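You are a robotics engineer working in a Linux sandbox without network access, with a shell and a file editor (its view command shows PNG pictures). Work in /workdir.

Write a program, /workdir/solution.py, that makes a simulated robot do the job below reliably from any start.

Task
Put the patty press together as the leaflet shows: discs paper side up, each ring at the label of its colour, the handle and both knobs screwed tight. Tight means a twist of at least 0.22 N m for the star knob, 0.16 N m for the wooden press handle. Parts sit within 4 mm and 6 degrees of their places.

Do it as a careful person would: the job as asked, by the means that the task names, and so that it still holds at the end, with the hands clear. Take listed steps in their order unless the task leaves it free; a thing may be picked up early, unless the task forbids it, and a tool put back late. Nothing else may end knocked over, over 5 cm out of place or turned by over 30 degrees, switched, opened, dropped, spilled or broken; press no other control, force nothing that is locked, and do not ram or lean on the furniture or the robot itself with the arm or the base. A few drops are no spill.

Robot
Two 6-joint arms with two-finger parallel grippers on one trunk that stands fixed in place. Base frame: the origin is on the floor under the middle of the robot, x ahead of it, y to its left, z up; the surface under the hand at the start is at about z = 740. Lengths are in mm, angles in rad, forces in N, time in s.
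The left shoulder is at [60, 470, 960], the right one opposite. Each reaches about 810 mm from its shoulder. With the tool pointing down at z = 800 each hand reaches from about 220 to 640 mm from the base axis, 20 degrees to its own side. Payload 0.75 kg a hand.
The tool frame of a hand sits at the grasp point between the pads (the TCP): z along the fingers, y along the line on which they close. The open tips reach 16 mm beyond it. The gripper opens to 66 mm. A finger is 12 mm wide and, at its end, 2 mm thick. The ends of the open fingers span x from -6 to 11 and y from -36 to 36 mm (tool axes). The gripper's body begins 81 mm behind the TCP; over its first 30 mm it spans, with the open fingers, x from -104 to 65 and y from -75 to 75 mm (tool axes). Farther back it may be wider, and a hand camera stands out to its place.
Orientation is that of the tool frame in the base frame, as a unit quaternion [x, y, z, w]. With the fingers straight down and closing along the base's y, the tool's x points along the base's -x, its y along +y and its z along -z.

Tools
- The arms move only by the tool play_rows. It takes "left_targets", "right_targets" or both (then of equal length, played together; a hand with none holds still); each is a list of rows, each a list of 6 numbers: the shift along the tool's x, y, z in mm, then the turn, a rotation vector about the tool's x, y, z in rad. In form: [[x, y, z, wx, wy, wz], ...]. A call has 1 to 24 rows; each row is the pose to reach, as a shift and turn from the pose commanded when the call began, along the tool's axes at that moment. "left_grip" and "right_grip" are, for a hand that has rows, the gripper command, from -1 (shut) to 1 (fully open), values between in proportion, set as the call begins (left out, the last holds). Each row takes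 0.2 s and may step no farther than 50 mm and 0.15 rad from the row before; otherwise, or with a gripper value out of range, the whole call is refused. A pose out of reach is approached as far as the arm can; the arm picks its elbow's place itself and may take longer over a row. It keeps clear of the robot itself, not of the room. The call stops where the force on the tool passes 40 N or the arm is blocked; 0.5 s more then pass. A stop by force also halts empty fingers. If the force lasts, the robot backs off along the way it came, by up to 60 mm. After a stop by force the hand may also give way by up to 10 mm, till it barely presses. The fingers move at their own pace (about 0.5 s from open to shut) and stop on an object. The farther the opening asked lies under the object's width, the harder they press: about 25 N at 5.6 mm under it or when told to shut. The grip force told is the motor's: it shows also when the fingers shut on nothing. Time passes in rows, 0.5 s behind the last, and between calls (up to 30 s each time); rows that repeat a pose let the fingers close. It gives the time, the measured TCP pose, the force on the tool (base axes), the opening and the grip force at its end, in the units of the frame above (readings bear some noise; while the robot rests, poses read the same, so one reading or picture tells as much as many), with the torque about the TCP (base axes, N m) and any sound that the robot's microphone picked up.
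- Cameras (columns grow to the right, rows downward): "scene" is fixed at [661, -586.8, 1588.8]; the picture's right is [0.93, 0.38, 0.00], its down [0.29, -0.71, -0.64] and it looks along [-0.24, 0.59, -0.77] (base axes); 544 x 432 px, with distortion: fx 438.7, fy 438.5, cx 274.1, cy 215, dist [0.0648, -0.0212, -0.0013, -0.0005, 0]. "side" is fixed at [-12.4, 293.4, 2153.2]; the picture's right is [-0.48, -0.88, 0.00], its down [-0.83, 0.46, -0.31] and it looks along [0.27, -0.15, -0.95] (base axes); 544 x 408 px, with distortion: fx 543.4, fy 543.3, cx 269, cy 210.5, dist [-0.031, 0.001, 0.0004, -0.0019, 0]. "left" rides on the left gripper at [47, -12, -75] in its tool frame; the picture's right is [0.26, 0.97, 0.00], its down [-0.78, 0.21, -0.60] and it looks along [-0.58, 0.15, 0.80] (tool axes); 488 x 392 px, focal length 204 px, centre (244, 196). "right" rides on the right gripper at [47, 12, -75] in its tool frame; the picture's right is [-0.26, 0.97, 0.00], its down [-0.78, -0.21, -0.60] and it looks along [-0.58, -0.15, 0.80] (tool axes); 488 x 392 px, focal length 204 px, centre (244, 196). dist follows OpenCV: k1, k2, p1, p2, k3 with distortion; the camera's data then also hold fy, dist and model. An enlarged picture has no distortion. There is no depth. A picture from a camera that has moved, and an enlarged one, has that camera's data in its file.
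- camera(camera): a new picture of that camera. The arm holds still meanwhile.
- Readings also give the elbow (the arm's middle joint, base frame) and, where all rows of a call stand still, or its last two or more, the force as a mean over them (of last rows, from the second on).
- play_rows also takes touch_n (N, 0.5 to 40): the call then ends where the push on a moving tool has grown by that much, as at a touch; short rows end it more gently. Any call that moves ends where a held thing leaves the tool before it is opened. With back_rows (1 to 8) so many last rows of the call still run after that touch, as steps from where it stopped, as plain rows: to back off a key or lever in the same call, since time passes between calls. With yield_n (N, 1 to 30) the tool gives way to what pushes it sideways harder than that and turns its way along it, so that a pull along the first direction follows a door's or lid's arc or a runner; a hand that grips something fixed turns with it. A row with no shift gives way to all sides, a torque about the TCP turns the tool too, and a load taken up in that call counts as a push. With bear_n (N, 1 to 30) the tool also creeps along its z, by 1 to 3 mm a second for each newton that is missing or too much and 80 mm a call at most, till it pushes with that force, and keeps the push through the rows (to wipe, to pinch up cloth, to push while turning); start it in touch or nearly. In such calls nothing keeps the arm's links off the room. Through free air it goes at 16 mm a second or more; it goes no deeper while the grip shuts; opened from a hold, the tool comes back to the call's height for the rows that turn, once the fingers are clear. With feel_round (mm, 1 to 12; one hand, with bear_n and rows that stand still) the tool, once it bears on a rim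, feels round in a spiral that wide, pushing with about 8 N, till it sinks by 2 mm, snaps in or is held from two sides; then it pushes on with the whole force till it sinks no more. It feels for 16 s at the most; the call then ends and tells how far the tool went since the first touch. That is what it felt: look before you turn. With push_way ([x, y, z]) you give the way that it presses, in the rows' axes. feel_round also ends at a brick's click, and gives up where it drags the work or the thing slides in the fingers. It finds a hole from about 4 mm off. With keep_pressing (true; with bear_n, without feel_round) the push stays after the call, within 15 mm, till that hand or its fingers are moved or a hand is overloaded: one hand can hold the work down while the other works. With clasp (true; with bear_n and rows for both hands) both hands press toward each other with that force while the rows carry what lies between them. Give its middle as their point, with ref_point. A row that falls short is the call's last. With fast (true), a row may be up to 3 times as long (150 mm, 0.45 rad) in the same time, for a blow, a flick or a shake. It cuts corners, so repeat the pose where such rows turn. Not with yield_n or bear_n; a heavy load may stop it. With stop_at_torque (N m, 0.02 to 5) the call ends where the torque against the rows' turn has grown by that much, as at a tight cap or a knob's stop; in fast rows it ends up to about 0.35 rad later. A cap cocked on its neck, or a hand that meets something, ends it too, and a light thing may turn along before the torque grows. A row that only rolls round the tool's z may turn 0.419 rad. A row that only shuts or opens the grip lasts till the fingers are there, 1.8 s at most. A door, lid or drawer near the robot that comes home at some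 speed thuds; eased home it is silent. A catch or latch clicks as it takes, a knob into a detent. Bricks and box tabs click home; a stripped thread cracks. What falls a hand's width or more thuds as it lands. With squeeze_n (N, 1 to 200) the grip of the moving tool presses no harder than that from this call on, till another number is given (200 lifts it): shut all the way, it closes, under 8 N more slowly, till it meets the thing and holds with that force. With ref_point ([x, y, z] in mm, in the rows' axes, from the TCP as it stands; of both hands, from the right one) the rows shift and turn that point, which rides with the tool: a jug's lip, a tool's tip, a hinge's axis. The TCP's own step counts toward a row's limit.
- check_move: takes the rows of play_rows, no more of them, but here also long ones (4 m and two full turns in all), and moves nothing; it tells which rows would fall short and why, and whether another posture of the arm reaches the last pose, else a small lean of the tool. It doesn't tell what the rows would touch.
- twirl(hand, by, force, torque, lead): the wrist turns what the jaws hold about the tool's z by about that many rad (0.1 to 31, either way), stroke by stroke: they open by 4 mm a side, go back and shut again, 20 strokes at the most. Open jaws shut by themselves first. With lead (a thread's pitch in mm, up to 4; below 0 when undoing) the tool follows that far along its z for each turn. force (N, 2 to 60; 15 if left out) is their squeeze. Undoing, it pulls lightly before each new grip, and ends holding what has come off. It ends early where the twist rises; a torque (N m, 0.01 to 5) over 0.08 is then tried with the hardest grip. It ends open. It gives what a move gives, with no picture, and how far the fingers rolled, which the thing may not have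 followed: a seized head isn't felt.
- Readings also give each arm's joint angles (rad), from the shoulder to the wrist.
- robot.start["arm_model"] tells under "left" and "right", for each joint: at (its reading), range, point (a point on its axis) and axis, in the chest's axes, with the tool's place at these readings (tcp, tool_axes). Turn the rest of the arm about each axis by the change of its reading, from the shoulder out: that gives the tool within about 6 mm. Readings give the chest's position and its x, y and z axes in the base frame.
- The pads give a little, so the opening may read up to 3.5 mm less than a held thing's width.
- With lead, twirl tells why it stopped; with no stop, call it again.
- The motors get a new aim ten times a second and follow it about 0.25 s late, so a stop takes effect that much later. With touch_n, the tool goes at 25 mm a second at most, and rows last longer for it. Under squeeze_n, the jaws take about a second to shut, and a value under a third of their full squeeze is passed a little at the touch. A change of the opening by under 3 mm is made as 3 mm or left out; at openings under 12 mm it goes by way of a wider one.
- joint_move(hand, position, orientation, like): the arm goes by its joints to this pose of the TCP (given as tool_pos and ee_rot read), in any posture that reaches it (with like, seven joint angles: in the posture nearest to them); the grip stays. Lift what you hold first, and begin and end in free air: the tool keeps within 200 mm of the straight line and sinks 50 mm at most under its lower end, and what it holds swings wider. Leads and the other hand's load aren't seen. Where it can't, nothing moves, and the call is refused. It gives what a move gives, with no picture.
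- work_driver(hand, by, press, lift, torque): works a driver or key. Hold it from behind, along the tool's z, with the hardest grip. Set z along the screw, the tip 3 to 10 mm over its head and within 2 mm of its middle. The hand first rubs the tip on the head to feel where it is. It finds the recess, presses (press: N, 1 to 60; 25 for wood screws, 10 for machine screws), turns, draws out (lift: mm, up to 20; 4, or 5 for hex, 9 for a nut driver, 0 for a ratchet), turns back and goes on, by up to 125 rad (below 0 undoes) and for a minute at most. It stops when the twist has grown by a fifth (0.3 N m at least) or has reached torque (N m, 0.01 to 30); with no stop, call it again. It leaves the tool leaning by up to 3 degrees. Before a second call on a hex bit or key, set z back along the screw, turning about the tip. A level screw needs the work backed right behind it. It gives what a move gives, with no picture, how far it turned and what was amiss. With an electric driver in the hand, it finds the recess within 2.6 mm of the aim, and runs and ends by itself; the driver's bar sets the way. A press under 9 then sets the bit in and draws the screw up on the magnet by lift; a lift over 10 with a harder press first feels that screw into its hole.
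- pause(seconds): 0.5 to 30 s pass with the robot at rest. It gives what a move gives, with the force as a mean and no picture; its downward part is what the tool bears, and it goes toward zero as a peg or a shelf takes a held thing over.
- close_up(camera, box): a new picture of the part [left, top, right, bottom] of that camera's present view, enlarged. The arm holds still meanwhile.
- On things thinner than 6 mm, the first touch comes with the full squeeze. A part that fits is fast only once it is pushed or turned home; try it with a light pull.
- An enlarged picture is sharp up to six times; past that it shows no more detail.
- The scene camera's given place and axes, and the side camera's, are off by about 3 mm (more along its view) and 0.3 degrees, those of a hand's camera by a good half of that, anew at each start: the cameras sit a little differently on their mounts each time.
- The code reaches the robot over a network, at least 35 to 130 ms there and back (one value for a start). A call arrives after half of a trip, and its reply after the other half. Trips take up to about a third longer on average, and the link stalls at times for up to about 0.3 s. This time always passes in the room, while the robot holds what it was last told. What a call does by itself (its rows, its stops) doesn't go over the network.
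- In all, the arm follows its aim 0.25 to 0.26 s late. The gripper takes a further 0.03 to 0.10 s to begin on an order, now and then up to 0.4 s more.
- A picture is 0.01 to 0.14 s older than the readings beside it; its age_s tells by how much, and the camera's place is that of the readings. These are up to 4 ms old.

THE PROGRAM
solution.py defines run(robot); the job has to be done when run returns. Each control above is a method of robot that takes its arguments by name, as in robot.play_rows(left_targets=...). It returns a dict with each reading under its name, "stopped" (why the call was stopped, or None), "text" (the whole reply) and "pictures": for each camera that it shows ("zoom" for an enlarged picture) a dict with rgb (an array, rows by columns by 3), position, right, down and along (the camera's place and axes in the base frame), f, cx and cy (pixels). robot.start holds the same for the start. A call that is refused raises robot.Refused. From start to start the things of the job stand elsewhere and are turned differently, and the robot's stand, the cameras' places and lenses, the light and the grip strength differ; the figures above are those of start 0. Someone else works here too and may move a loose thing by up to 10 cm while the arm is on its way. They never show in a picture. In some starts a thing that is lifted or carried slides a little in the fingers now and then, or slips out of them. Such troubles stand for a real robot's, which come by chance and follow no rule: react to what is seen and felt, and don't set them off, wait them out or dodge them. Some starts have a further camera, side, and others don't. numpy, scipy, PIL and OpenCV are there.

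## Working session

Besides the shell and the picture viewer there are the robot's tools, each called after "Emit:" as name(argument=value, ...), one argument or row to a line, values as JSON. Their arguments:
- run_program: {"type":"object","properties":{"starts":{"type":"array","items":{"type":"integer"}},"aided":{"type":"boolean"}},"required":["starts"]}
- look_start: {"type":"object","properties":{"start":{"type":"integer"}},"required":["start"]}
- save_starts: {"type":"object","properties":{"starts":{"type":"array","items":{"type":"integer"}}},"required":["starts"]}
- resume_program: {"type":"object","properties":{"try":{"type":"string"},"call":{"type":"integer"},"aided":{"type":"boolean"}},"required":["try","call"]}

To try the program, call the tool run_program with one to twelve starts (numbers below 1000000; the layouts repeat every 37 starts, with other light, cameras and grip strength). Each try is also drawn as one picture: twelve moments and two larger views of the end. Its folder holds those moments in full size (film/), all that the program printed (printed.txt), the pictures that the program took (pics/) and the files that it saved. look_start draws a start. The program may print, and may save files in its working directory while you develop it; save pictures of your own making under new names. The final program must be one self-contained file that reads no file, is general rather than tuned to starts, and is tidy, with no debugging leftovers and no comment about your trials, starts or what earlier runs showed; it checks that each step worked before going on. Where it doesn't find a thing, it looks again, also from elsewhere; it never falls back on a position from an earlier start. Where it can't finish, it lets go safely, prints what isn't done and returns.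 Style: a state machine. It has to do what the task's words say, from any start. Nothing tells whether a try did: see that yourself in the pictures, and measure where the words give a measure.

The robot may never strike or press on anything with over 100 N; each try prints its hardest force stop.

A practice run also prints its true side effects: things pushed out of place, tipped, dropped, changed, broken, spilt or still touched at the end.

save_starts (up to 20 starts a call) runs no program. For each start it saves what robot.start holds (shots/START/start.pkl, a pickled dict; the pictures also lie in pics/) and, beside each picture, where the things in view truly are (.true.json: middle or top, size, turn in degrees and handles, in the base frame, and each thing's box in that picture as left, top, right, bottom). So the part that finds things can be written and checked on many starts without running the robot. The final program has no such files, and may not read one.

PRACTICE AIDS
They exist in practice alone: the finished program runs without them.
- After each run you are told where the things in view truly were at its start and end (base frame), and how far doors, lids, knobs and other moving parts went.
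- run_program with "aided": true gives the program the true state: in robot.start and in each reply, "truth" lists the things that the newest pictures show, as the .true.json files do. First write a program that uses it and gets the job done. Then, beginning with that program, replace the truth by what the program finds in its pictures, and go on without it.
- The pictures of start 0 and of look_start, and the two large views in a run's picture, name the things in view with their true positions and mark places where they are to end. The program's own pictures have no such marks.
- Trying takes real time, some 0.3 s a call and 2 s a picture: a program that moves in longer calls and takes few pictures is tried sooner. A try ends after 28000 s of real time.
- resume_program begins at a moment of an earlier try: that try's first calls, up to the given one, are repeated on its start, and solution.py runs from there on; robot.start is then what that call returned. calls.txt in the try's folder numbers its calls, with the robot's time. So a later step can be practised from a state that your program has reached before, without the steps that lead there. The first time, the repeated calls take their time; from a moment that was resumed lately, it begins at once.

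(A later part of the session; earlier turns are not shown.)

```bash
cd /workdir && sed -n 350,400p runs/033_start29/notes.txt && cat src/i_plan.py
```

```text
      held [-13.9   0.1  26.7] w 22.9 
   fit134 track_base base sup 0.99 n 265 [-0.7 -0.2  0.6  0.1  0.2 -0.1]
      base  | held 
      lower 8 calls [-0.8 -0.4  1.5  0.1  0.4  0.1] [-0.3  0.8 19.5] 0.4 1.5 0.8 0.8 0.7 0.6 0.7 0.9 
      lower 2 calls [ 0.  -1.2  0.3 -0.1  0.1 -0.2] [-1.2  0.2  8.7]  
[828] verify follower at  t=913 cpu=100 real=927
   fit135 track_base base sup 1.00 n 289 [ 0.3  0.2 -0.5 -0.   0.1  0.1]
      base  
   fit136 locate follower sup 0.99 n 141 [ 0.9  1.6  0.4  0.  -0.1  0.1]
      at [513.4 -78.9 763.4] [-1.4  1.1  9.4] 
[830] choose follower at  t=913 cpu=100 real=928
   plan follower left 60  9.9 2.8 [760.8 246.  758. ] [492. 182. 740.]
[830] approach follower at  t=913 cpu=101 real=931
   fit137 track_base base sup 0.00 n 0 [0. 0. 0. 0. 0. 0.]
[835] choose follower at  t=929 cpu=104 real=942
   plan follower left 60  15.2 2.8 [761.3 244.9 758. ] [452. 122. 740.]
[835] approach follower at  t=929 cpu=105 real=944
   fit138 track_base base sup 0.00 n 0 [0. 0. 0. 0. 0. 0.]
[839] grasp follower at  t=936 cpu=108 real=950
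      come_down_to 6 calls [ 0.4  0.3 -0.4 -0.2 -0.1 -0.1]
   fit139 locate follower sup 0.82 n 151 [-0.2  0.4 -3.5  0.4  0.1 -0.3]
      at [761.6 244.9 739.9] [-281.   298.2  -14.1] 
      lower 7 calls [ 0.4  1.1  1.3  0.7 -0.1 -0.2] [-280.   297.7   16.7] 0.4 0.3 0.2 0.4 1.1 1.4 1.2 
   fit140 see_held follower sup 0.82 n 141 [ 0.6 -0.   0.2  0.1 -0.2 -0.2]
      held [29.7  0.5 22.9] w 22.9 
[859] carry follower at  t=954 cpu=108 real=963
   TROUBLE there is no clear way for the left hand
[859] recover follower at  t=954 cpu=108 real=963
[860] carry follower at  t=955 cpu=108 real=964
[863] set_down follower at  t=958 cpu=108 real=967
   fit141 see_held follower sup 0.80 n 136 [-0.   0.1  0.   0.1 -0.  -0.1]
   slid? sup 0.80 n 136 [-0.  -0.1  0.   0.1 -0.  -0.1]
      held [29.7  0.4 22.9] w 22.9 
   fit142 track_base base sup 0.00 n 0 [0. 0. 0. 0. 0. 0.]
      come_down_to 5 calls [ 1.  -0.3  2.4 -0.5 -0.3  0.1]
   fit143 see_held follower sup 0.87 n 151 [ 0.   0.1 -0.  -0.   0.   0. ]
      held [29.7  0.4 22.9] w 22.9 
      lower 5 calls [ 0.3 -0.  -0.2 -0.8 -0.  -0.2] [-281.1  298.   -14.8] 1.7 0.9 0.5 0.1 0.3 
[886] choose follower at  t=978 cpu=111 real=989
[886] search follower at  t=978 cpu=112 real=991
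   fit144 track_base base sup 0.00 n 0 [0. 0. 0. 0. 0. 0.]
   fit145 track_base base sup 0.00 n 0 [0. 0. 0. 0. 0. 0.]
   fit146 track_base base sup 1.00 n 38 [-1.6  2.2 -3.2  0.4  0.2 -0.1]
   fit147 track_base base sup 0.79 n 25 [  6.8   3.7 -11.6   1.1  -0.7   0.6]
   fit148 track_base base sup 0.94 n 84 [-0.2  0.5 -0.2 -0.1  0.2  0.2]
   fit149 confirmed spring sup 0.17 n 31 [-0.9 -0.4 -0.6  0.1 -0.1  0.3]
   fit150 confirmed spring sup 0.22 n 45 [ -2.    1.8   0.5  86.4 -23.   -1.1]
   fit151 confirmed spring sup 0.22 n 47 [-1.5 -0.3 -0.5 76.8  1.   1.6]
   fit152 confirmed spring sup 0.25 n 59 [-1.6  0.5 -0.4 61.8 15.7  0.3]
   fit153 confirmed spring sup 0.23 n 59 [-2.2  2.2 -2.2 33.2 19.2 -2. ]
   fit154 confirmed spring sup 0.22 n 55 [-1.7  0.3 -1.3 -0.  -0.1 -1. ]

# ---------------------------------------------------------------------------
# Planning: which hand takes a part, how it leans, and where the part is set down between
# ---------------------------------------------------------------------------

LEANS = (0, 8, 16, 23, 30, 36, 42, 48, 53, 58, 70, 82, 95, 110, 122, -15, -30, -40, -55, -70, -82, -95, -110, -122)
SPIN = 15 * DEG
RELAY_COST = 3.0


def pad_of(kind):
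    """The point of the tool that comes to lie on a part's axis."""
    depth = {DISC: 3.5, BAR: 4.0}.get(kind, 8.0)
    return np.array([3.4 - 0.2 * depth, 0, 15.7 - depth])


def grasp(kind, lean, roll=0):
    """The tool's pose on a part, in the part's axes; lean and roll are in degrees."""
    R, pad = pointing(0, lean * DEG) @ rot(roll * DEG * UP), pad_of(kind)
    tips = (np.array([(-1.6, 0, 15.7), (8.3, 0, 15.7)]) - pad) @ R[2]
    return pose(max(kind.grip, kind.floor + 1.5 - tips.min()) * UP - R @ pad, R)


def opening(kind):
    return min(OPEN, kind.width + 18)


@functools.cache
def fingers(kind):
    return finger_skin(opening(kind))


@dataclass
class Way:
    """A pose of a hand on a part."""
    hand: Hand
    kind: Kind                  # the part as the jaws meet it
    lean: float
    tool: np.ndarray
    cost: float
    grip: np.ndarray            # the tool's pose in the part's axes

    def follow(self, T):
        """Moves the tool's pose along with a part that is found at T."""
        spin = heading((inv(T) @ self.tool @ inv(self.grip))[:, 0])
        period = {BAR: math.pi, KNOB: math.pi / 3}.get(self.kind)
        self.tool = T @ upright((0, 0, 0), round(spin / period) * period if period else spin) @ self.grip


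def cost_of(hand, kind, tool, room, lift, margin=4):
    """How awkward a pose of the tool is, and that pose raised by lift; infinite if it won't do."""
    if tool[2, 2] > -0.5:
        return math.inf
    postures = [hand.angles_for(T) for T in (tool, shifted(tool, lift * UP))]
    slack = min(map(hand.link.slack, postures))
    if slack < 0:
        return math.inf
    body, tips = room.clearance(apply(tool, GRIPPER_BODY)), room.clearance(apply(tool, fingers(kind)), 0)
    if body < margin or tips < 2:
        return math.inf
    lean, (_, _, _, twist, _, roll) = math.acos(-tool[2, 2]), np.abs(postures[0])
    return (10 * max(0, 0.3 - slack) + 60 * max(0, 0.12 - slack) + 8 / body + 5 / tips - 0.6
            + 1.6 * lean ** 2 + 0.3 * twist + 0.1 * roll ** 2)


def spins_for(kind, T, free):
    """Turns about a part's axis from which it may be held; free, where the part's own turn is still open."""
    if T[2, 2] < 0.7:
        down = heading(-T[2, :3])
        return np.array([down, down + math.pi])
    if kind is BAR:
        return np.r_[3:10, 15:22] * SPIN
    if kind is KNOB and not free:
        return np.arange(6) * 60 * DEG
    return np.arange(24) * SPIN - heading(T[:, 0])


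def costs_round(hand, kind, T, lean, spins, room, lift):
    tools = [T @ upright((0, 0, 0), spin) @ grasp(kind, lean) for spin in spins]
    return tools, np.array([cost_of(hand, kind, tool, room, lift) for tool in tools])


def ways(hands, kind, T, room, free=False, lift=45.0, turning=False, only=None):
    """The best way to hold a part at T for each hold; if turning, with room to turn it clockwise.

    A hold is what stays while the part is carried: the hand, its lean and, for the bar, its turn about the stud.
    """
    found, spins = {}, spins_for(kind, T, free)
    for hand in hands:
        if norm(T[:3, 3] - hand.link.shoulder) > 810:
            continue
        for lean in LEANS:
            if (only is not None and not any(hold[:2] == (hand, lean) for hold in only)) or (
                    T[2, 2] > 0.95 and abs(lean) > 60):
                continue
            tools, costs = costs_round(hand, kind, T, lean, spins, room, lift)
            if turning:
                costs = np.max([np.roll(costs, k) for k in range(4)], axis=0)
            for k in np.argsort(costs)[:np.isfinite(costs).sum()]:
                hold = hand, lean, round(spins[k] / SPIN) % 12 if kind is BAR else 0
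                cost = costs[k] + 1.5 * hand.failures[lean]
                found.setdefault(hold, Way(hand, kind, lean, tools[k], cost, inv(T) @ tools[k]))
    return found


def cramped_ways(hands, thing, room):
    """Ways to hold a part where the usual ones are blocked: at finer angles, higher up, rolled or by its ends."""
    kind, T, found = thing.kind, thing.T, []
    twists = (0, -12, 12, -24, 24) if not thing.stands else (0,) if kind in (KNOB, BAR) else (0, 7.5)
    grips = [(kind, lean, upright((0, 0, 0), spin + twist * DEG) @ grasp(kind, lean))
             for lean in range(-124, 125, 4) for spin in spins_for(kind, T, False) for twist in twists]
    if kind is HANDLE and not thing.stands:
        grips += [(HANDLE_ENDS, spin, upright((0, 0, 0), spin * DEG) @ grasp(HANDLE_ENDS, 90, roll))
                  for spin in range(0, 360, 4) for roll in (90, -90)]
    rises = (0, 6) if thing.stands and kind not in (DISC, BAR) else (0,)
    for (kind, lean, grip), rise in itertools.product(grips, rises):
        rise = max(rise, TABLE + 1.5 - apply(T @ grip, fingers(kind))[:, 2].min())
        tool = shifted(T @ grip, rise * UP)
        for hand in hands if rise <= 6 else ():
            cost = cost_of(hand, kind, tool, room, 45.0, 2) + 0.3 * rise + 1.5 * hand.failures[lean]
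            if np.isfinite(cost):
                found.append(Way(hand, kind, lean, tool, cost, inv(T) @ tool))
    return found


@dataclass
class Move:
    """A pick and a put; spot is the part's pose on the table, or None if it goes into the press."""
    pick: Way = None
    put: Way = None
    spot: np.ndarray = None
    cost: float = math.inf


def cheapest_of(*plans):
    return min(plans, key=lambda plan: plan.cost, default=Move())


def joined(picks, puts, spot=None):
    return cheapest_of(*(Move(way, puts[key], spot, way.cost + puts[key].cost) for key, way in picks.items() if key in puts))


def free_spots(world, room, kind, reachers):
    """Points of the table with room for a part, the roomy ones that are handy for two hands first."""
    low, high = world.ground.outline.min(0), world.ground.outline.max(0)
    rim = np.array([level(angle) for angle in np.arange(0, 2 * math.pi, 0.15)])
    spots = []
    for x in np.arange(low[0], high[0], 10.0):
        for y in np.arange(low[1], high[1], 10.0):
            spot = np.array([x, y, TABLE])
            reach = [norm(spot - hand.link.shoulder) for hand in reachers]
            if max(reach) < 760 and world.ground.depth(spot) > kind.radius / 2 + 18 and room.clearance(spot[None], 0) >= 22:
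                margin = room.clearance(spot + max(kind.radius, 22) * rim, 0)
                if margin >= 4:
                    spots.append((sum(max(0, r - 560) ** 2 for r in reach) + 1e5 / margin
                                  + 20 * norm(spot - world.calibration.base[:3, 3]), x, y))
    kept = []
    for _, x, y in sorted(spots):
        if all(math.hypot(x - other[0], y - other[1]) > 35 for other in kept + world.barred):
            kept.append(np.array([x, y, 0]))
    return kept


def plan_move(world, hands, thing, slot):
    """The next move that brings a part to its slot: straight there, or by way of the table."""
    kind, room, place = thing.kind, world.room(thing), world.place_of(slot)
    picks = ways(hands, kind, thing.T, room)
    puts = ways(hands, kind, place, room, True, slot.entry - slot.seat + 30, slot.twist > 0)
    best = joined(picks, puts)
    if not puts or kind is BAR:
        return best
    cheapest = [cheapest_of(*found.values()) for found in (picks, puts)]
    if cheapest[0].cost > 2 * RELAY_COST:
        best = cheapest_of(best, plan_shift(world, hands, thing, cramped_ways(hands, thing, room)))
    if not picks:
        return best
    least = sum(way.cost for way in cheapest) + RELAY_COST
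    spots = free_spots(world, room, kind, [way.hand for way in cheapest]) if best.cost > least else []
    own = [thing.middle * (1, 1, 0)] if spots and not thing.stands and thing.home is None else []
    standing_up = Move()
    for count, spot in enumerate(spots[:30] + own):
        if count >= 6 and np.isfinite(best.cost):
            break
        T = pose(spot + TABLE * UP)
        there = ways(hands, kind, T, room, True, only={*picks, *puts})
        move = joined(picks, there, T)
        best = cheapest_of(best, replace(move, cost=move.cost + joined(there, puts).cost + RELAY_COST))
        if not thing.stands:
            standing_up = cheapest_of(standing_up, replace(move, cost=move.cost + 2 * RELAY_COST))
    return best if np.isfinite(best.cost) else cheapest_of(standing_up, plan_shift(world, hands, thing, picks.values()))


def plan_shift(world, hands, thing, picks):
    """A move that takes a part as it rests to a spot where it is easier to get at, or to stand up."""
    kind, room, best = thing.kind, world.room(thing), Move()
    picks = sorted(picks, key=lambda way: way.cost)[:12]
    spots = free_spots(world, room, kind, [picks[0].hand]) if picks and thing.home is None else []
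    later = world.later_room(kind)
    for count, spot in enumerate(spots[:30]):
        if count >= 4 and np.isfinite(best.cost):
            break
        standing = ways(hands, kind, pose(spot + TABLE * UP), later, True)
        for yaw in np.arange(0, 360, 30) * DEG:
            carry = upright(spot, yaw) @ pose(thing.middle * (-1, -1, 0))
            there = standing if thing.stands else ways(hands, kind, carry @ thing.T, later, only=standing)
            for pick in picks:
                put = replace(pick, tool=carry @ pick.tool, cost=cost_of(pick.hand, pick.kind, carry @ pick.tool, room, 45.0))
                cost = pick.cost + put.cost + joined(there, standing).cost + (1 if thing.stands else 2) * RELAY_COST
                best = cheapest_of(best, Move(pick, put, carry @ thing.T, cost))
    return best


def plan_best(world, hands, things, slot):
    """The cheapest next move for a slot, and the one of some parts that it takes."""
    plans = []
    for thing in things:
        for thing.T in thing.ways_round():
            plans.append((plan_move(world, hands, thing, slot), thing, thing.T))
    move, thing, T = min(plans, key=lambda plan: plan[0].cost)
    thing.T = T
    return move, thing


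def plan_away(world, hands, thing, most=math.inf):
    """A move that takes a part to a better spot, by a pick that costs less than most."""
    room = world.room(thing)
    picks = ways(hands, thing.kind, thing.T, room).values() or cramped_ways(hands, thing, room)
    return plan_shift(world, hands, thing, [way for way in picks if way.cost < most])


def plan_clearing(world, hands, thing):
    """A move that takes a part away in time, if the growing press would make it much harder to get at."""
    if thing.kind is BAR or norm(thing.middle - world.calibration.base[:3, 3]) > 260:
        return Move()
    later = min((way.cost for way in ways(hands, thing.kind, thing.T, world.later_room(thing.kind)).values()),
                default=math.inf)
    return Move() if later < 2 * RELAY_COST else plan_away(world, hands, thing, later - RELAY_COST)


def plan_unblocking(world, hands, things):
    """A move that takes a neighbour away from parts that can't be got at, and that neighbour."""
    gaps = {other: min(norm(other.middle - thing.middle) for thing in things)
            for other in world.things if other not in things and other.kind is not BAR}
    for other in sorted(gaps, key=gaps.get):
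        move = plan_away(world, hands, other) if gaps[other] < 80 else Move()
        if np.isfinite(move.cost):
            return move, other
    return Move(), None


def plan_return(world, thing, pick):
    """The move that takes a held part back to where it last rested on the table."""
    if thing.home is None:
        return Move(pick, pick, thing.table_pose)
    if thing.kind is BAR:
        return Move(pick, replace(pick, tool=thing.home @ inv(thing.T) @ pick.tool), thing.home)
    for way in ways([pick.hand], thing.kind, thing.home, world.room(), True, only={(pick.hand, pick.lean)}).values():
        return Move(pick, way, thing.home)
    raise Trouble(f"there is no place to put the {thing.kind.name} down")


@dataclass
class Strokes:
    """How a hand screws a part down: from the turn `first` about the part, by span at a time."""
    hand: Hand
    lean: float = 0.0
    first: float = 0.0
    span: float = 0.0
    spare: float = 0.0      # so much earlier a stroke may begin
    cost: float = math.inf

    def next_on(self, kind, T):
        """The start and the span of a stroke on a part at T; a knob has to be met between its lobes."""
        late = (self.first + self.spare - heading(T[:, 0])) % (60 * DEG) - self.spare if kind is KNOB else 0.0
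        return self.first - late, self.span - late


def plan_strokes(hand, kind, T, room):
    spins, best = np.arange(0, 2 * math.pi - 0.01, SPIN), Strokes(hand)
    for lean in [lean for lean in LEANS if 0 <= lean <= 50]:
        tools, costs = costs_round(hand, kind, upright(T[:3, 3]), lean, spins, room, 5.0)
        rolls = [hand.angles_for(tool)[5] for tool in tools]
        for first in range(len(spins)):
            worst = costs[first]
            for count in range(1, 17):
                worst = max(worst, costs[first - count])
                if not np.isfinite(worst) or abs(rolls[first - count] - rolls[first - count + 1]) > 1:
                    break
                cost = worst + 20 / count + 1.5 * hand.failures[lean]
                if count >= (5 if kind is KNOB else 4) and cost < best.cost:
                    spare = 8 * DEG * np.isfinite(costs[(first + 1) % len(spins)])
                    best = Strokes(hand, lean, spins[first], count * SPIN, spare, cost)
    return best


def viewpoints(hand, point, room, distance=190.0):
    """Poses from which the hand's camera has a clear view of a point, the handiest first."""
    found = []
    for lean in (0, 15, 30, 45):
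        for turn in (0, -0.6, 0.6, -1.2, 1.2):
            R = pointing(heading(point - hand.link.shoulder) + turn, lean * DEG)
            tool = pose(point - R @ (hand.mount[:3, 3] + distance * np.array([-0.25, 0, 0.97])), R)
            gripper = apply(tool, np.vstack([GRIPPER_BODY, finger_skin(OPEN)]))
            if hand.link.slack(hand.angles_for(tool)) > 0.14 and room.clearance(gripper) >= 14:
                found.append((lean + 25 * abs(turn), tool))
    return [tool for _, tool in sorted(found, key=lambda f: f[0])]


def base_views(world, hand, tool, kind, held):
    """Poses near that of a tool that holds a part, from which its camera sees the base; the best first."""
    room, found = world.room(), []
    points = np.vstack([GRIPPER_BODY, finger_skin(hand.width), apply(held, kind.skin)])
    for ahead, aside in itertools.product((0, -55, -110, 55), (0, -55, 55)):
        shift = rot(heading(-tool[:, 0]) * UP) @ (ahead, aside, 0)
        T = shifted(tool, shift + 0.1 * norm(shift) * UP)
        if not shift.any() or (hand.link.slack(hand.angles_for(T)) > 0.03 and room.clearance(apply(T, points)) >= 8):
            found.append((0.3 * norm(shift) - min(70, world.base_in_view(hand, T, [(kind.shape, T @ held, 2.0)])), T))
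    return [T for _, T in sorted(found, key=lambda f: f[0])]


def hover_over(tool, room, points, height=65.0):
    """A pose straight over a tool's pose, and one beside that from which the camera looks down on it."""
    back = max(0.0, -tool[2, 0] - 0.25) * 1.4 * height * level(heading(tool[:, 2]))
    for up in np.arange(height, height + 130, 10):
        over, beside = shifted(tool, up * UP), shifted(tool, up * UP - back)
        if room.clearance(apply(beside, points)) >= 8:
            return over, beside
    return (shifted(tool, height * UP),) * 2


def route(hand, target, room, points):
    """Postures that take the hand to target with points (tool axes) well over all that stands between."""
    start, best, widest = hand.T, None, 2
    for draw_in in (0, 120):
        for height in np.arange(min(start[2, 3], target[2, 3]), 1100, 20):
            stops = [shifted(T, max(0, height - T[2, 3]) * UP) for T in (start, target)]
            if draw_in:
                middle = hand.pose_at(np.mean([hand.angles_for(T) for T in stops], axis=0))
                stops.insert(1, shifted(middle, draw_in * level(heading(hand.link.shoulder - middle[:3, 3]))))
            if min(hand.link.slack(hand.angles_for(T)) for T in stops) < -0.02:
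                continue
            margin = 22
            for q in (q for pair in zip(stops, stops[1:]) for q in hand.arc(*pair, 14.0)):
                cloud = apply(hand.pose_at(q), points)
                margin = min(margin, room.clearance(cloud) if cloud[:, 2].min() > TABLE + 50 else 0)
                if margin <= widest:
                    break
            if margin > widest:
                best, widest = stops, margin
            if widest >= 14:
                break
        if widest >= 14:
            break
    if best is None:
        raise Trouble("there is no clear way for the " + hand.side + " hand")
    return (hand.line(start, best[0]) + [q for pair in zip(best, best[1:]) for q in hand.arc(*pair)]
            + hand.line(best[-1], target))
```

```bash
cd /workdir && cat src/j_job.py
```

```text
# ---------------------------------------------------------------------------
# The job
# ---------------------------------------------------------------------------

class State(Enum):
    SURVEY = auto()     # look over the table with both hands' cameras
    CHOOSE = auto()     # take the leaflet's next step and plan a move for it
    SEARCH = auto()     # look for a missing part from other places
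    APPROACH = auto()   # go over the part and see that it is still there
    GRASP = auto()
    CARRY = auto()
    INSERT = auto()
    SET_DOWN = auto()   # put the part on the table, for the other hand or another grip
    SCREW = auto()
    VERIFY = auto()     # see that the part sits in its place
    RECOVER = auto()    # get clear after trouble
    INSPECT = auto()    # see how the press stands after trouble
    FINISH = auto()     # let go, draw back and tell what isn't done
    END = auto()


PARK = (310, 480, 1020, 0, 0)
LOOKOUTS = ((360, 170, 960, -15, 18), (400, 120, 960, -42, -5), (420, 270, 970, -20, -18), (380, 400, 970, 0, -22))
MORE_LOOKOUTS = ((380, 90, 960, -55, 40), (330, 260, 1000, -25, 25), (380, 300, 1020, -10, 5))
NUDGES = ((0, 0), (0, 0), (1.3, 0), (-1.3, 0), (0, 1.3), (0, -1.3))     # aims for the tries to put a part in
PITCH, STOP_TWIST = 1.5, 0.35
MOST = {"troubles": 8, "moves": 14, "searches": 2}                      # in one step


def station(hand, x, y, z, yaw, lean):
    """A pose that is given for the left hand, mirrored for the right one."""
    sign = 1 if hand.side == "left" else -1
    return pose((x, sign * y, z), pointing(sign * yaw * DEG, lean * DEG))


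class Progress:
    """What the strokes on a screwed part have shown so far."""

    def __init__(self, slot):
        self.slot, self.heights = slot, []
        self.idle = {}      # the twists of easy strokes, by where they ended: the joints' friction changes with that
        self.firm = 0       # strokes in a row that have met more twist than is asked
        self.turns = 0.0    # of the fingers, since the part came near its seat

    @property
    def seated(self):
        return self.heights[-1] < self.slot.seat + 2

    @property
    def tight(self):
        """After firm strokes, or after so many turns that the fingers must have been slipping at their full grip."""
        return self.firm >= 2 or self.turns > 2.6

    def stalls(self, strokes):
        """Whether so many last strokes have failed to bring the part nearer to its seat."""
        return not self.seated and len(self.heights) > strokes and self.heights[-1 - strokes] < self.heights[-1] + 0.45

    def note(self, end, turn, twist):
        idle = self.idle.setdefault(round(end / SPIN), [])
        hard = twist - np.median(idle or [STOP_TWIST]) > self.slot.twist + 0.04
        if not hard:
            idle.append(twist)
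        self.firm = self.firm + 1 if hard and self.seated else 0
        self.turns += turn / (2 * math.pi) * self.seated


class Job:
    def __init__(self, robot):
        self.robot, self.calibration = robot, Calibration()
        self.hands = [Hand(robot, side, self.calibration) for side in ("right", "left")]
        self.world = World(self.calibration)
        self.hand = self.hands[0]                       # the one at work; the other is parked
        self.slot = self.thing = self.move = None       # the step, its part and the plan for it
        self.held = None                                # the part's pose in tool axes while it is held
        self.doubt = False                              # whether the press may not be as it is thought to be
        self.sought = set()                             # missing kinds of parts that have been searched for
        self.spent = Counter()                          # in this step, of what MOST limits

    def run(self):
        state = State.SURVEY
        while state is not State.END:
            try:
                state = getattr(self, state.name.lower())()
            except (Trouble, self.robot.Refused) as trouble:
                print(f"{state.name.lower()} ({self.slot.name if self.slot else 'start'}): {trouble}")
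                self.spent["troubles"] += 1
                if state is State.FINISH:
                    return
                hopeless = self.slot is None or self.spent["troubles"] > MOST["troubles"] + 2
                state = State.FINISH if hopeless else State.RECOVER

    # -- Moving ------------------------------------------------------------

    def outline(self):
        """Points of the working hand and what it holds, in tool axes."""
        load = [] if self.held is None else [apply(self.held, self.thing.kind.skin)]
        return np.vstack([GRIPPER_BODY, finger_skin(self.hand.width), *load])

    def travel(self, target):
        self.hand.follow(route(self.hand, target, self.world.room(), self.outline()))

    def work_with(self, hand):
        if hand is not self.hand:
            self.travel(station(self.hand, *PARK))
            self.hand = hand

    def holds(self):
        return self.held is not None and self.move.pick.kind.fills(self.hand.width)

    def take_hold(self, kind):
        self.hand.grip(0)
        self.hand.relax()
        if not kind.fills(self.hand.width):
            raise Trouble(f"the fingers haven't got the {kind.name}")

    def let_go(self):
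        """Opens the fingers and goes up to where the camera looks down on the part."""
        hand = self.hand
        hand.grip(np.clip(hand.width + 13, 30, OPEN))
        self.held = None
        hand.glide(*hover_over(hand.T, self.world.room(), self.outline()))

    def lift_out(self, height):
        """Raises the held part to a height over its place's entry, if it is lower."""
        gap = self.world.place_of(self.slot, self.slot.entry + height)[2, 3] - (self.hand.T @ self.held)[2, 3]
        if gap > 1:
            self.hand.rise(gap)

    def goal(self, height):
        """The pose that the held part is to have at a height over where it first meets its place."""
        if self.move.spot is not None:
            return shifted(self.move.spot, height * UP)
        return self.world.place_of(self.slot, self.slot.entry + height)

    def tool_for(self, goal):
        """The planned pose of the tool, corrected so that the held part comes to lie at goal."""
        R = self.move.put.tool[:3, :3]
        R = rot(swing(R @ self.held[:3, 2], goal[:3, 2])) @ R
        if self.thing.kind is BAR:
            R = rot(wrap(2 * (heading(goal[:, 0]) - heading(R @ self.held[:3, 0]))) / 2 * UP) @ R
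        return pose(goal[:3, 3] - R @ self.held[:3, 3], R)

    # -- Looking -----------------------------------------------------------

    def load(self):
        """What the hand holds, as something that hides other things."""
        return [] if self.held is None else [(self.thing.kind.shape, self.hand.T @ self.held, 2.0)]

    def look_round(self, fallen=False):
        """Takes a wide picture, notes what it shows of the base and the loose parts, and returns it."""
        hand, picture = self.hand, self.hand.look()
        self.world.track_base(hand, [picture], self.load())
        if self.held is not None:
            picture.cover(apply(hand.T @ self.held, self.thing.kind.skin))
        self.world.scan(hand, picture, fallen)
        return picture

    def see_base(self, pictures=None):
        """Measures where the base is, from a wide picture and any enlarged ones; False if it is hidden."""
        hand, world = self.hand, self.world
        pictures = pictures or [hand.look()]
        sight = world.track_base(hand, pictures, self.load())
        if sight is not Sight.MISSED:
            return sight is Sight.SEEN
        self.calibration.loosen_base(5, 0.03)
        if world.track_base(hand, pictures[:1], self.load()) is Sight.SEEN or world.find_base(hand, pictures[0]):
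            return True
        self.doubt = True
        raise Trouble("the base isn't where it was")

    def locate(self, kind, T, own, slot=None):
        """A part's pose from an enlarged picture; own is the covariance of where it was thought to be."""
        hand, others = self.hand, self.world.occluders(slot)
        for reach, astray in ((8, 0), (30, 8)):
            prior = self.calibration.expect(hand, T, own + scatter(astray, 0, 0, 0), slot is not None)
            fit = search([hand.look_closely(kind, T, 1.5 * reach)], kind.shape, prior, others, reach, kind.yaws)
            if fit.score >= kind.sure - 0.08 * (slot is not None) and fit.count >= 25:
                return self.calibration.learn(hand, prior, fit, slot is not None)
        raise Trouble(f"the {kind.name} isn't seen where it should be")

    def see_held(self, target=()):
        """Measures how the part sits in the fingers; returns the picture, which also shows the target's points."""
        hand, kind = self.hand, self.move.pick.kind
        if not self.holds():
            raise Trouble(f"the {kind.name} isn't in the fingers")
        picture = hand.look_at(np.vstack([apply(self.held, kind.skin), *(apply(inv(hand.T), p) for p in target)]), 18)
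        others = [(shape, inv(hand.T) @ T, margin) for shape, T, margin in self.world.occluders()]
        fit = search([picture], kind.shape, between_pads(kind, self.held), others, 5, kind.yaws)
        if fit.score < kind.sure + 0.2:
            slid = find_slid(picture, kind, self.held, others)
            if slid.score > max(fit.score + 0.1, 0.55) and slid.count > 1.06 * fit.count and slid.support > fit.support:
                fit = slid
        if fit.support > 0.45:
            self.held = fit.T
        elif self.move.spot is None:
            raise Trouble(f"the {kind.name} isn't made out in the fingers")
        return hand.placed(picture)

    def line_up(self, height):
        """Brings the held part to a height over its place and measures both from there."""
        hand, kind = self.hand, self.thing.kind
        for _ in range(3):
            self.check_hold()
            hand.come_down_to(self.tool_for(self.goal(height)))
            close = self.see_held([apply(self.goal(-8), kind.skin[kind.skin[:, 2] < 1])])
            pictures = [hand.look(), close]
            self.see_base(pictures)
            if kind is HANDLE:
                self.world.track_stud(hand, pictures, self.load())
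            miss = hand.miss(self.tool_for(self.goal(height)), self.held[:3, 3])
            if norm(miss[:2]) < 4 and norm(miss[3:]) < 0.05:
                return

    def check_hold(self):
        """Sees to it that a part that has slid in the fingers can still be put in."""
        slot, tool = self.slot, self.tool_for(self.world.place_of(self.slot))
        if (apart(tool, self.move.put.tool) > (8, 0.12)).any() and np.isinf(
                cost_of(self.hand, slot.kind, tool, self.world.room(), slot.entry - slot.seat + 12)):
            raise Trouble(f"the {slot.kind.name} has slid too far in the fingers")

    # -- States ------------------------------------------------------------

    def survey(self):
        """Goes round the lookouts till the base is found, which calibrates the arms, and then again to take stock."""
        world = self.world
        for hand in self.hands:
            hand.relax()
            hand.sweep_to(station(hand, *PARK), width=OPEN)
        for lookouts in (LOOKOUTS, LOOKOUTS, MORE_LOOKOUTS, LOOKOUTS + MORE_LOOKOUTS):
            calibrated = world.has_base
            for hand in self.hands:
                for lookout in lookouts:
                    hand.sweep_to(station(hand, *lookout))
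                    hand.measured = hand.measured or hand.find_mount()
                    picture = hand.look()
                    if world.has_base:
                        world.track_base(hand, [picture])
                    else:
                        world.find_base(hand, picture)
                    if calibrated:
                        world.ground.take_in(picture)
                        world.leaflet.take_in(picture)
                        world.scan(hand, picture)
                hand.sweep_to(station(hand, *PARK))
            if world.leaflet.T is not None:
                return State.CHOOSE
        raise Trouble("the base or the leaflet isn't found")

    def choose(self):
        world = self.world
        slot = self.slot if self.doubt else next((slot for slot in world.slots if not slot.done), None)
        if slot is None:
            return State.FINISH
        if slot is not self.slot:
            self.slot, self.spent = slot, Counter()
            for hand in self.hands:
                hand.failures.clear()
        if self.spent["troubles"] > MOST["troubles"] or self.spent["moves"] > MOST["moves"]:
            return State.FINISH
        if self.doubt:
            return State.INSPECT
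        self.spent["moves"] += 1
        if slot.filled:
            return State.SCREW
        self.sought &= set(world.missing())
        if self.sought != set(world.missing()):
            return State.SEARCH
        for thing in world.things if self.spent["moves"] < 4 else ():
            move = Move() if thing.kind is slot.kind else plan_clearing(world, self.hands, thing)
            if np.isfinite(move.cost):
                self.move, self.thing = move, thing
                return State.APPROACH
        things = [thing for thing in world.things if thing.kind is slot.kind]
        things = [thing for thing in things if thing.home is not None] or things
        move, thing = plan_best(world, self.hands, things, slot) if things else (Move(), None)
        if things and np.isinf(move.cost):
            move, thing = plan_unblocking(world, self.hands, things)
        if np.isinf(move.cost):
            return State.SEARCH if self.spent["searches"] < MOST["searches"] else State.FINISH
        self.move, self.thing = move, thing
        return State.APPROACH

    def search(self):
        world = self.world
        self.spent["searches"] += 1
        self.sought = set(world.missing())
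        low, high = world.ground.outline.min(0), world.ground.outline.max(0)
        points = [np.array([x, y, TABLE]) for x in np.linspace(low[0] + 50, high[0] - 130, 3)
                  for y in np.linspace(low[1] + 60, high[1] - 60, 6)]
        while points:
            point = points.pop(np.argmin([norm(point - self.hand.T[:3, 3]) for point in points]))
            hand = min(self.hands, key=lambda h: norm(point - h.link.shoulder))
            views = viewpoints(hand, point, world.room())
            if views:
                self.work_with(hand)
                self.travel(views[min(len(views), self.spent["searches"]) - 1])
                self.look_round(fallen=True)
            if self.sought - set(world.missing()):
                self.spent["searches"] = 0
                break
        return State.CHOOSE

    def approach(self):
        pick, thing = self.move.pick, self.thing
        self.work_with(pick.hand)
        self.hand.grip(opening(pick.kind))
        planned = thing.middle
        self.travel(hover_over(pick.tool, self.world.room(), self.outline())[1])
        self.look_round(fallen=not thing.stands)
        if thing not in self.world.things or norm(thing.middle - planned) > 10:
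            return State.CHOOSE
        pick.follow(thing.T)
        if np.isinf(cost_of(self.hand, pick.kind, pick.tool, self.world.room(thing), 30, 2)):
            return State.CHOOSE
        return State.GRASP

    def grasp(self):
        hand, thing, kind, pick = self.hand, self.thing, self.move.pick.kind, self.move.pick
        pad, loose = pad_of(kind), 0.004 if thing.stands and thing.home is None else 0.03
        gap = apply(thing.T, kind.skin)[:, 2].max() + 7 - apply(pick.tool, fingers(kind))[:, 2].min()
        for _ in range(3):
            hand.come_down_to(shifted(pick.tool, gap * UP))
            thing.T = self.locate(kind, resting(thing), scatter(4, 100 * loose, loose, 0.2))
            pick.follow(resting(thing))
            miss = hand.miss(pick.tool, pad)
            if norm(miss[:2]) < 4 and norm(miss[3:]) < 0.06:
                break
        if hand.lower(pick.tool, pad, 4.0) > 3:
            raise Trouble("the fingers don't get down beside the " + kind.name)
        self.take_hold(kind)
        self.world.things.remove(thing)
        self.held = between_pads(kind, inv(hand.T) @ thing.T).T
        hand.rise(32)
        if thing.home is not None:
            self.lift_out(18)
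        self.see_held()
        return State.CARRY

    def carry(self):
        height = 70 if self.move.spot is not None or self.slot.entry < 50 else 40
        over = self.tool_for(self.goal(height))
        if self.move.spot is not None:
            self.travel(over)
            return State.SET_DOWN
        for T in base_views(self.world, self.hand, over, self.thing.kind, self.held)[:3]:
            self.travel(T)
            self.see_held()
            if self.see_base():
                if apart(T, over)[0] > 1:
                    self.travel(self.tool_for(self.goal(height)))
                return State.INSERT
        raise Trouble("the base is hidden from the camera")

    def insert(self):
        hand, slot, kind = self.hand, self.slot, self.thing.kind
        depth = 4 if slot.twist else slot.entry - slot.seat
        steered = min(depth, POST_TOP - SHOULDER + 4 if kind is BAR else 5)
        for nudge in NUDGES:
            self.line_up(10)
            foot, mouth = self.held[:3, 3], self.goal(-steered) @ pose((*nudge, 0))
            above = hand.lower(self.tool_for(mouth), foot, 2.0, yaw_arm=POST_X * (kind is BAR))
            if above < DOWN and depth > steered:
                above = hand.lower(self.tool_for(self.goal(-depth)), foot, min(10.0, depth / 4), 6.0, guided=True)
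            self.calibration.loosen_base(0.5, 0.003)
            hand.relax()
            if above < DOWN:
                break
            self.lift_out(18)
            self.see_held()
        else:
            raise Trouble(f"the {kind.name} doesn't go in")
        if not self.holds():
            raise Trouble(f"the {kind.name} isn't in the fingers")
        slot.height = slot.entry - 5 if slot.twist else slot.seat
        if slot.twist:
            hand.circle(hand.T, foot, -40 * DEG, 1.5)
        self.let_go()
        return State.SCREW if slot.twist else State.VERIFY

    def set_down(self):
        """Lets go only once the part is down on the table; where it came from is known to be free."""
        hand, world, kind, spot = self.hand, self.world, self.thing.kind, self.move.spot
        self.see_held()
        picture = self.look_round()
        taken = is_taken(picture, kind, spot) or world.room().clearance(apply(self.goal(2), kind.skin), 0) < 2
        for _ in range(0 if taken and apart(spot, self.thing.table_pose)[0] > 1 else 2):
            hand.come_down_to(self.tool_for(self.goal(14)))
            self.see_held()
            above = hand.lower(self.tool_for(self.goal(-1)), self.held[:3, 3], 2.5)
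            hand.relax()
            if above < 4.5:
                self.thing = Thing(kind, resting(Thing(kind, hand.T @ self.held)))
                world.things.append(self.thing)
                self.let_go()
                return State.CHOOSE
        world.barred.append(spot[:3, 3])
        raise Trouble(f"the spot for the {kind.name} isn't free")

    def screw(self):
        """Turns the part down stroke by stroke, till it is at its seat and takes more twist than is asked."""
        slot, kind, world = self.slot, self.slot.kind, self.world
        room, pad = world.room(), pad_of(kind)
        plans = [plan_strokes(hand, kind, world.place_of(slot), room) for hand in self.hands]
        strokes = min(plans, key=lambda plan: plan.cost + (plan.hand is not self.hand))
        if np.isinf(strokes.cost):
            raise Trouble(f"no hand can turn the {kind.name}")
        self.work_with(hand := strokes.hand)
        hand.grip(opening(kind))
        T = world.place_of(slot, slot.height)
        self.travel(hover_over(upright(T[:3, 3], strokes.first) @ grasp(kind, strokes.lean), room, self.outline(), 45)[1])
        progress, at = Progress(slot), None
        while not progress.tight:
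            self.see_base()
            T = self.locate(kind, T, scatter(0.6, 4 if at is None else 1.5, 0.01, 0.3), slot)
            progress.heights.append(height := T[2, 3] - self.calibration.base[2, 3])
            slot.height = float(np.clip(height, slot.seat, slot.entry))
            if norm(T[:2, 3] - world.place_of(slot)[:2, 3]) > 3:
                raise Trouble(f"the {kind.name} isn't on its thread")
            if progress.stalls(10):
                hand.failures[strokes.lean] += 1
                raise Trouble(f"the {kind.name} doesn't go down on its thread")
            start, span = strokes.next_on(kind, T)
            tool = upright(world.place_of(slot, slot.height)[:3, 3], start) @ grasp(kind, strokes.lean)
            if at is None:
                hand.come_down_to(shifted(tool, 6 * UP))
            else:
                turn = (start - at + 0.5) % (2 * math.pi) - 0.5
                hand.circle(turned(tool, -turn * UP, apply(tool, pad)), pad, turn, -4, 0.125)
            hand.lower(tool, pad, 2.5)
            gently = height < slot.seat + 0.7 + PITCH * span / (2 * math.pi)
            span, step = (min(span, 1.14), 0.05) if gently else (span, 0.11)
            turn, twist = self.stroke(span, 4.0 if progress.stalls(3) else 1.5, step)
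            progress.note(start - span, turn, twist)
            hand.grip(opening(kind))
            at, T = start - turn, T @ upright((0, 0, -PITCH * turn / (2 * math.pi)), -turn)
        slot.tight = True
        self.let_go()
        return State.VERIFY

    def stroke(self, span, press, step):
        """Takes the part and turns it clockwise; returns the angle and the last twist, infinite at a firm stop."""
        hand, kind = self.hand, self.slot.kind
        self.take_hold(kind)
        begin = hand.T
        try:
            twist = hand.circle(begin, pad_of(kind), -span, press + PITCH * span / (2 * math.pi), step,
                                stop_at_torque=STOP_TWIST)
        except Stopped as stop:
            if "torque" not in str(stop):
                raise
            twist = math.inf
        self.calibration.loosen_base(0.5, 0.003)
        return (heading(begin[:, 1]) - heading(hand.T[:, 1]) + 0.3) % (2 * math.pi) - 0.3, twist

    def verify(self):
        slot, world = self.slot, self.world
        self.see_base()
        T = self.locate(slot.kind, world.place_of(slot), scatter(1.5, 2, 0.03, 0.02 if slot.kind is BAR else 0.3), slot)
        if world.height_in(slot, T) is None:
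            raise Trouble(f"the {slot.kind.name} doesn't sit in its place")
        return State.CHOOSE

    def recover(self):
        """Takes a held part back to where it was picked up; else gets clear and looks round."""
        hand, world, thing = self.hand, self.world, self.thing
        hand.relax()
        if self.move is not None and not self.slot.filled:
            hand.failures[self.move.pick.lean] += 1
        if self.holds() and not self.slot.filled:
            if self.move.spot is None:
                self.lift_out(18)
            self.move = plan_return(world, thing, self.move.pick)
            return State.CARRY
        self.doubt = self.doubt or self.held is not None or self.slot.filled
        if self.doubt:
            self.calibration.loosen_base(6, 0.04)
        self.let_go()
        if thing in world.things:
            world.things.remove(thing)
            self.doubt = self.doubt or thing.home is not None
        self.look_round(fallen=True)
        return State.CHOOSE

    def inspect(self):
        """Looks down on the step's place, for the base and for a part that lies in that place or askew on it."""
        slot, world, room = self.slot, self.world, self.world.room()
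        place = world.place_of(slot)[:3, 3]
        views = [(hand, tool) for hand in sorted(self.hands, key=lambda hand: hand is not self.hand)
                 for tool in viewpoints(hand, place, room)[:4]]
        for hand, tool in views[self.spent["inspections"] % 2::2][:3]:
            self.work_with(hand)
            self.travel(tool)
            self.spent["inspections"] += 1
            T = world.find_on_press(hand, slot) if self.see_base() else None
            if T is not None:
                slot.height = world.height_in(slot, T)
                if not slot.filled:
                    slot.tight = False
                    world.things.append(Thing(slot.kind, T, home=self.thing.table_pose))
                break
            self.look_round(fallen=True)
            if not slot.filled and slot.kind not in world.missing():
                break
        self.doubt = False
        return State.CHOOSE

    def finish(self):
        hand, undone = self.hand, [slot.name for slot in self.world.slots if not slot.done]
        print("Not done: " + ", ".join(undone) if undone else "The press is put together.")
        if self.slot is None:
            return State.END
        if self.holds():
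            hand.lower(shifted(hand.T, (TABLE - hand.T[2, 3]) * UP), self.held[:3, 3], 5.0, guided=True)
            hand.relax()
        if hand.squeeze > 2 or self.held is not None:
            self.let_go()
        self.travel(station(hand, *PARK))
        return State.END


def run(robot):
    Job(robot).run()
```

```bash
cd /workdir && cat src/e_kin.py && cat exp/lg.py && cat exp/t3.py && cat mk
```

```text
# ---------------------------------------------------------------------------
# Arm kinematics
# ---------------------------------------------------------------------------

class Linkage:
    """A six-joint arm with a spherical wrist. Joint angles are those of a right arm."""

    def __init__(self, start, side):
        model = start["arm_model"][side]
        used = [0, 1, 3, 4, 5, 6]
        points = np.array(model["point"], float) + start["chest position"]
        self.signs = np.array([-1, 1, 1, -1, 1, -1] if side == "left" else [1] * 6)
        self.limits = np.sort(np.array(model["range"])[used] * self.signs[:, None], axis=1)
        self.shoulder, upper = points[1], points[3] - points[1]
        self.upper, self.fore = norm(upper), norm(points[5] - points[3])
        self.hand = norm(np.array(model["tcp"]) + start["chest position"] - points[5])
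        self.crook = math.atan2(norm(upper[:2]), upper[2]) - model["at"][1]
        self.used = used

    def angles(self, reading):
        return np.array(reading)[self.used] * self.signs

    def forward(self, q):
        waist = rot(q[0] * UP)
        elbow = self.shoulder + self.upper * waist @ rot((q[1] + self.crook) * EY) @ UP
        R = waist @ rot((q[1] + q[2]) * EY)
        wrist = elbow + self.fore * R[:, 2]
        R = R @ rot(q[3] * UP) @ rot(q[4] * EY) @ rot(q[5] * UP)
        return pose(wrist + self.hand * R[:, 2], R)

    def wrist(self, T):
        return T[:3, 3] - self.hand * T[:3, 2]

    def slopes(self, q):
        """Shift and turn of the tool per turn of each joint."""
        here = self.forward(q)
        return np.stack([change(here, self.forward(q + step)) for step in 1e-5 * np.eye(6)], 1) / 1e-5

    def inverse(self, T):
        """Joint angles with the elbow up and the wrist bent down; out of reach, the arm is nearly straight."""
        reach = self.wrist(T) - self.shoulder
        span = norm(reach)
        cosine = min(math.cos(0.22), (span ** 2 - self.upper ** 2 - self.fore ** 2) / (2 * self.upper * self.fore))
        bend = math.acos(cosine)
        lift = (math.atan2(norm(reach[:2]), reach[2]) - self.crook
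                - math.atan2(self.fore * math.sin(bend), self.upper + self.fore * cosine))
        waist, elbow = heading(reach), bend + self.crook
        W = (rot(waist * UP) @ rot((lift + elbow) * EY)).T @ T[:3, :3]
        return np.array([waist, lift, elbow, math.atan2(W[1, 2], W[0, 2]),
                         math.acos(np.clip(W[2, 2], -1, 1)), math.atan2(W[2, 1], -W[2, 0])])

    def slack(self, q):
        """How far (rad) a posture is from the joints' ends and from postures that are hard to steer."""
        ends = min((q - self.limits[:, 0]).min(), (self.limits[:, 1] - q).min())
        return min(3 * (ends - 0.008), (q[2] - self.crook - 0.28) * 0.55, (q[4] - 0.1) * 0.75, 1.9 - abs(q[3]))
from dev import *
KINDS={k.name:k for k in [DISC,*RINGS.values(),FOLLOWER,SLEEVE,BAR,HANDLE,SPRING,KNOB,BASE]}
class Log:
    def __init__(s,run):
        s.d=pickle.load(open(f'runs/{run}/log.pkl','rb')); s.pics=s.d['pics']; s.fits=s.d['fits']; s.run=run
    def pic(s,i,place=None):
        e=s.pics[i]; d=dict(e['data']); d['rgb']=cv2.imdecode(d['rgb'],1); p=Picture(d,e['mount'])
        for h in finger_hulls(e['width']): p.cover(h)
        p.place=e['T']@e['mount'] if place is None else place; return p
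    def fit(s,k):
        f=s.fits[k]; return [s.pic(*x) for x in f['pics']],KINDS[f['kind']],Fit(*f['prior']),[(KINDS[n].shape,T,m) for n,T,m in f['others']]+[(POSTS,f['pics'][0][1]@inv(s.pics[f['pics'][0][0]]['T']@s.pics[f['pics'][0][0]]['mount'])@s.pics[f['pics'][0][0]]['base'],-.3)],f
    def drawfit(s,k,scale=1,which=None):
        ps,kind,prior,others,f=s.fit(k); return [draw(p,[(kind.shape,f['T'],others)],scale) for p in ps]
    def job(s,n):
        ns={}; src=open('exp/spy.py').read(); g=globals(); exec(src[src.index('def dump'):src.index('SNAPS={}')].replace('for k in KINDS','for k in KINDS.values()'),g)
        class R: start=s.d['start']
        job=Job(R); name,d=pickle.loads(s.d['snaps'][n]); restore(job,d); return job
if __name__=='__main__':
    ims=[];names=[]
    for a in sys.argv[1:]:
        if '_' in a: L=Log(a); continue
        if a[0]=='p': ims.append(draw(L.pic(int(a[1:])),[],1)); names.append(a+' '+L.pics[int(a[1:])]['tag'])
        else:
            for im in L.drawfit(int(a)): ims.append(im); names.append('%s %s %s %.2f'%(L.run[4:],a,L.fits[int(a)]['by'],L.fits[int(a)]['support']))
    montage(ims,'tmp/m.png',3 if len(ims)<10 else 4,1 if len(ims)<10 else .75,names)
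import sys,time,re; sys.path.insert(0,'exp')
from lg import *
for run in sys.argv[1:]:
    L=Log(run); lines=open(f'runs/{run}/notes.txt').read().split('\n'); same=diff=0
    for n,s in L.d['snaps'].items():
        if pickle.loads(s)[0]!='choose': continue
        i=next(i for i,l in enumerate(lines) if l.startswith('[%d] choose'%n)); old=lines[i+1].split()
        job=L.job(n); job.sought=set(job.world.missing()); st=job.choose()
        if st is State.APPROACH:
            new=['plan',*job.thing.kind.name.split(),job.move.pick.hand.side,str(job.move.pick.lean)]
            if new==old[:len(new)]: same+=1
            else: diff+=1; print(run,n,new,old[:8])
    print(run,same,diff)
#!/bin/bash
# mk            -> final file;  mk spy [extra files] -> with logging;  mk resume RUN CALL [extra files]
cd /workdir; cat src/[a-y]_*.py > solution.py
if [ "$1" = spy ]; then shift; cat exp/spy.py "$@" >> solution.py; fi
if [ "$1" = resume ]; then cat exp/spy.py "${@:4}" >> solution.py
python3 - "$2" "$3" >> solution.py <<'P'
import pickle,sys
L=pickle.load(open('runs/'+sys.argv[1]+'/log.pkl','rb')); n=int(sys.argv[2])
print('RESUME=pickle.loads(%r)'%pickle.dumps((L['snaps'][n],{k:v for k,v in L['start'].items() if k!='truth'},n)))
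P
fi
python3 -m py_compile solution.py
```

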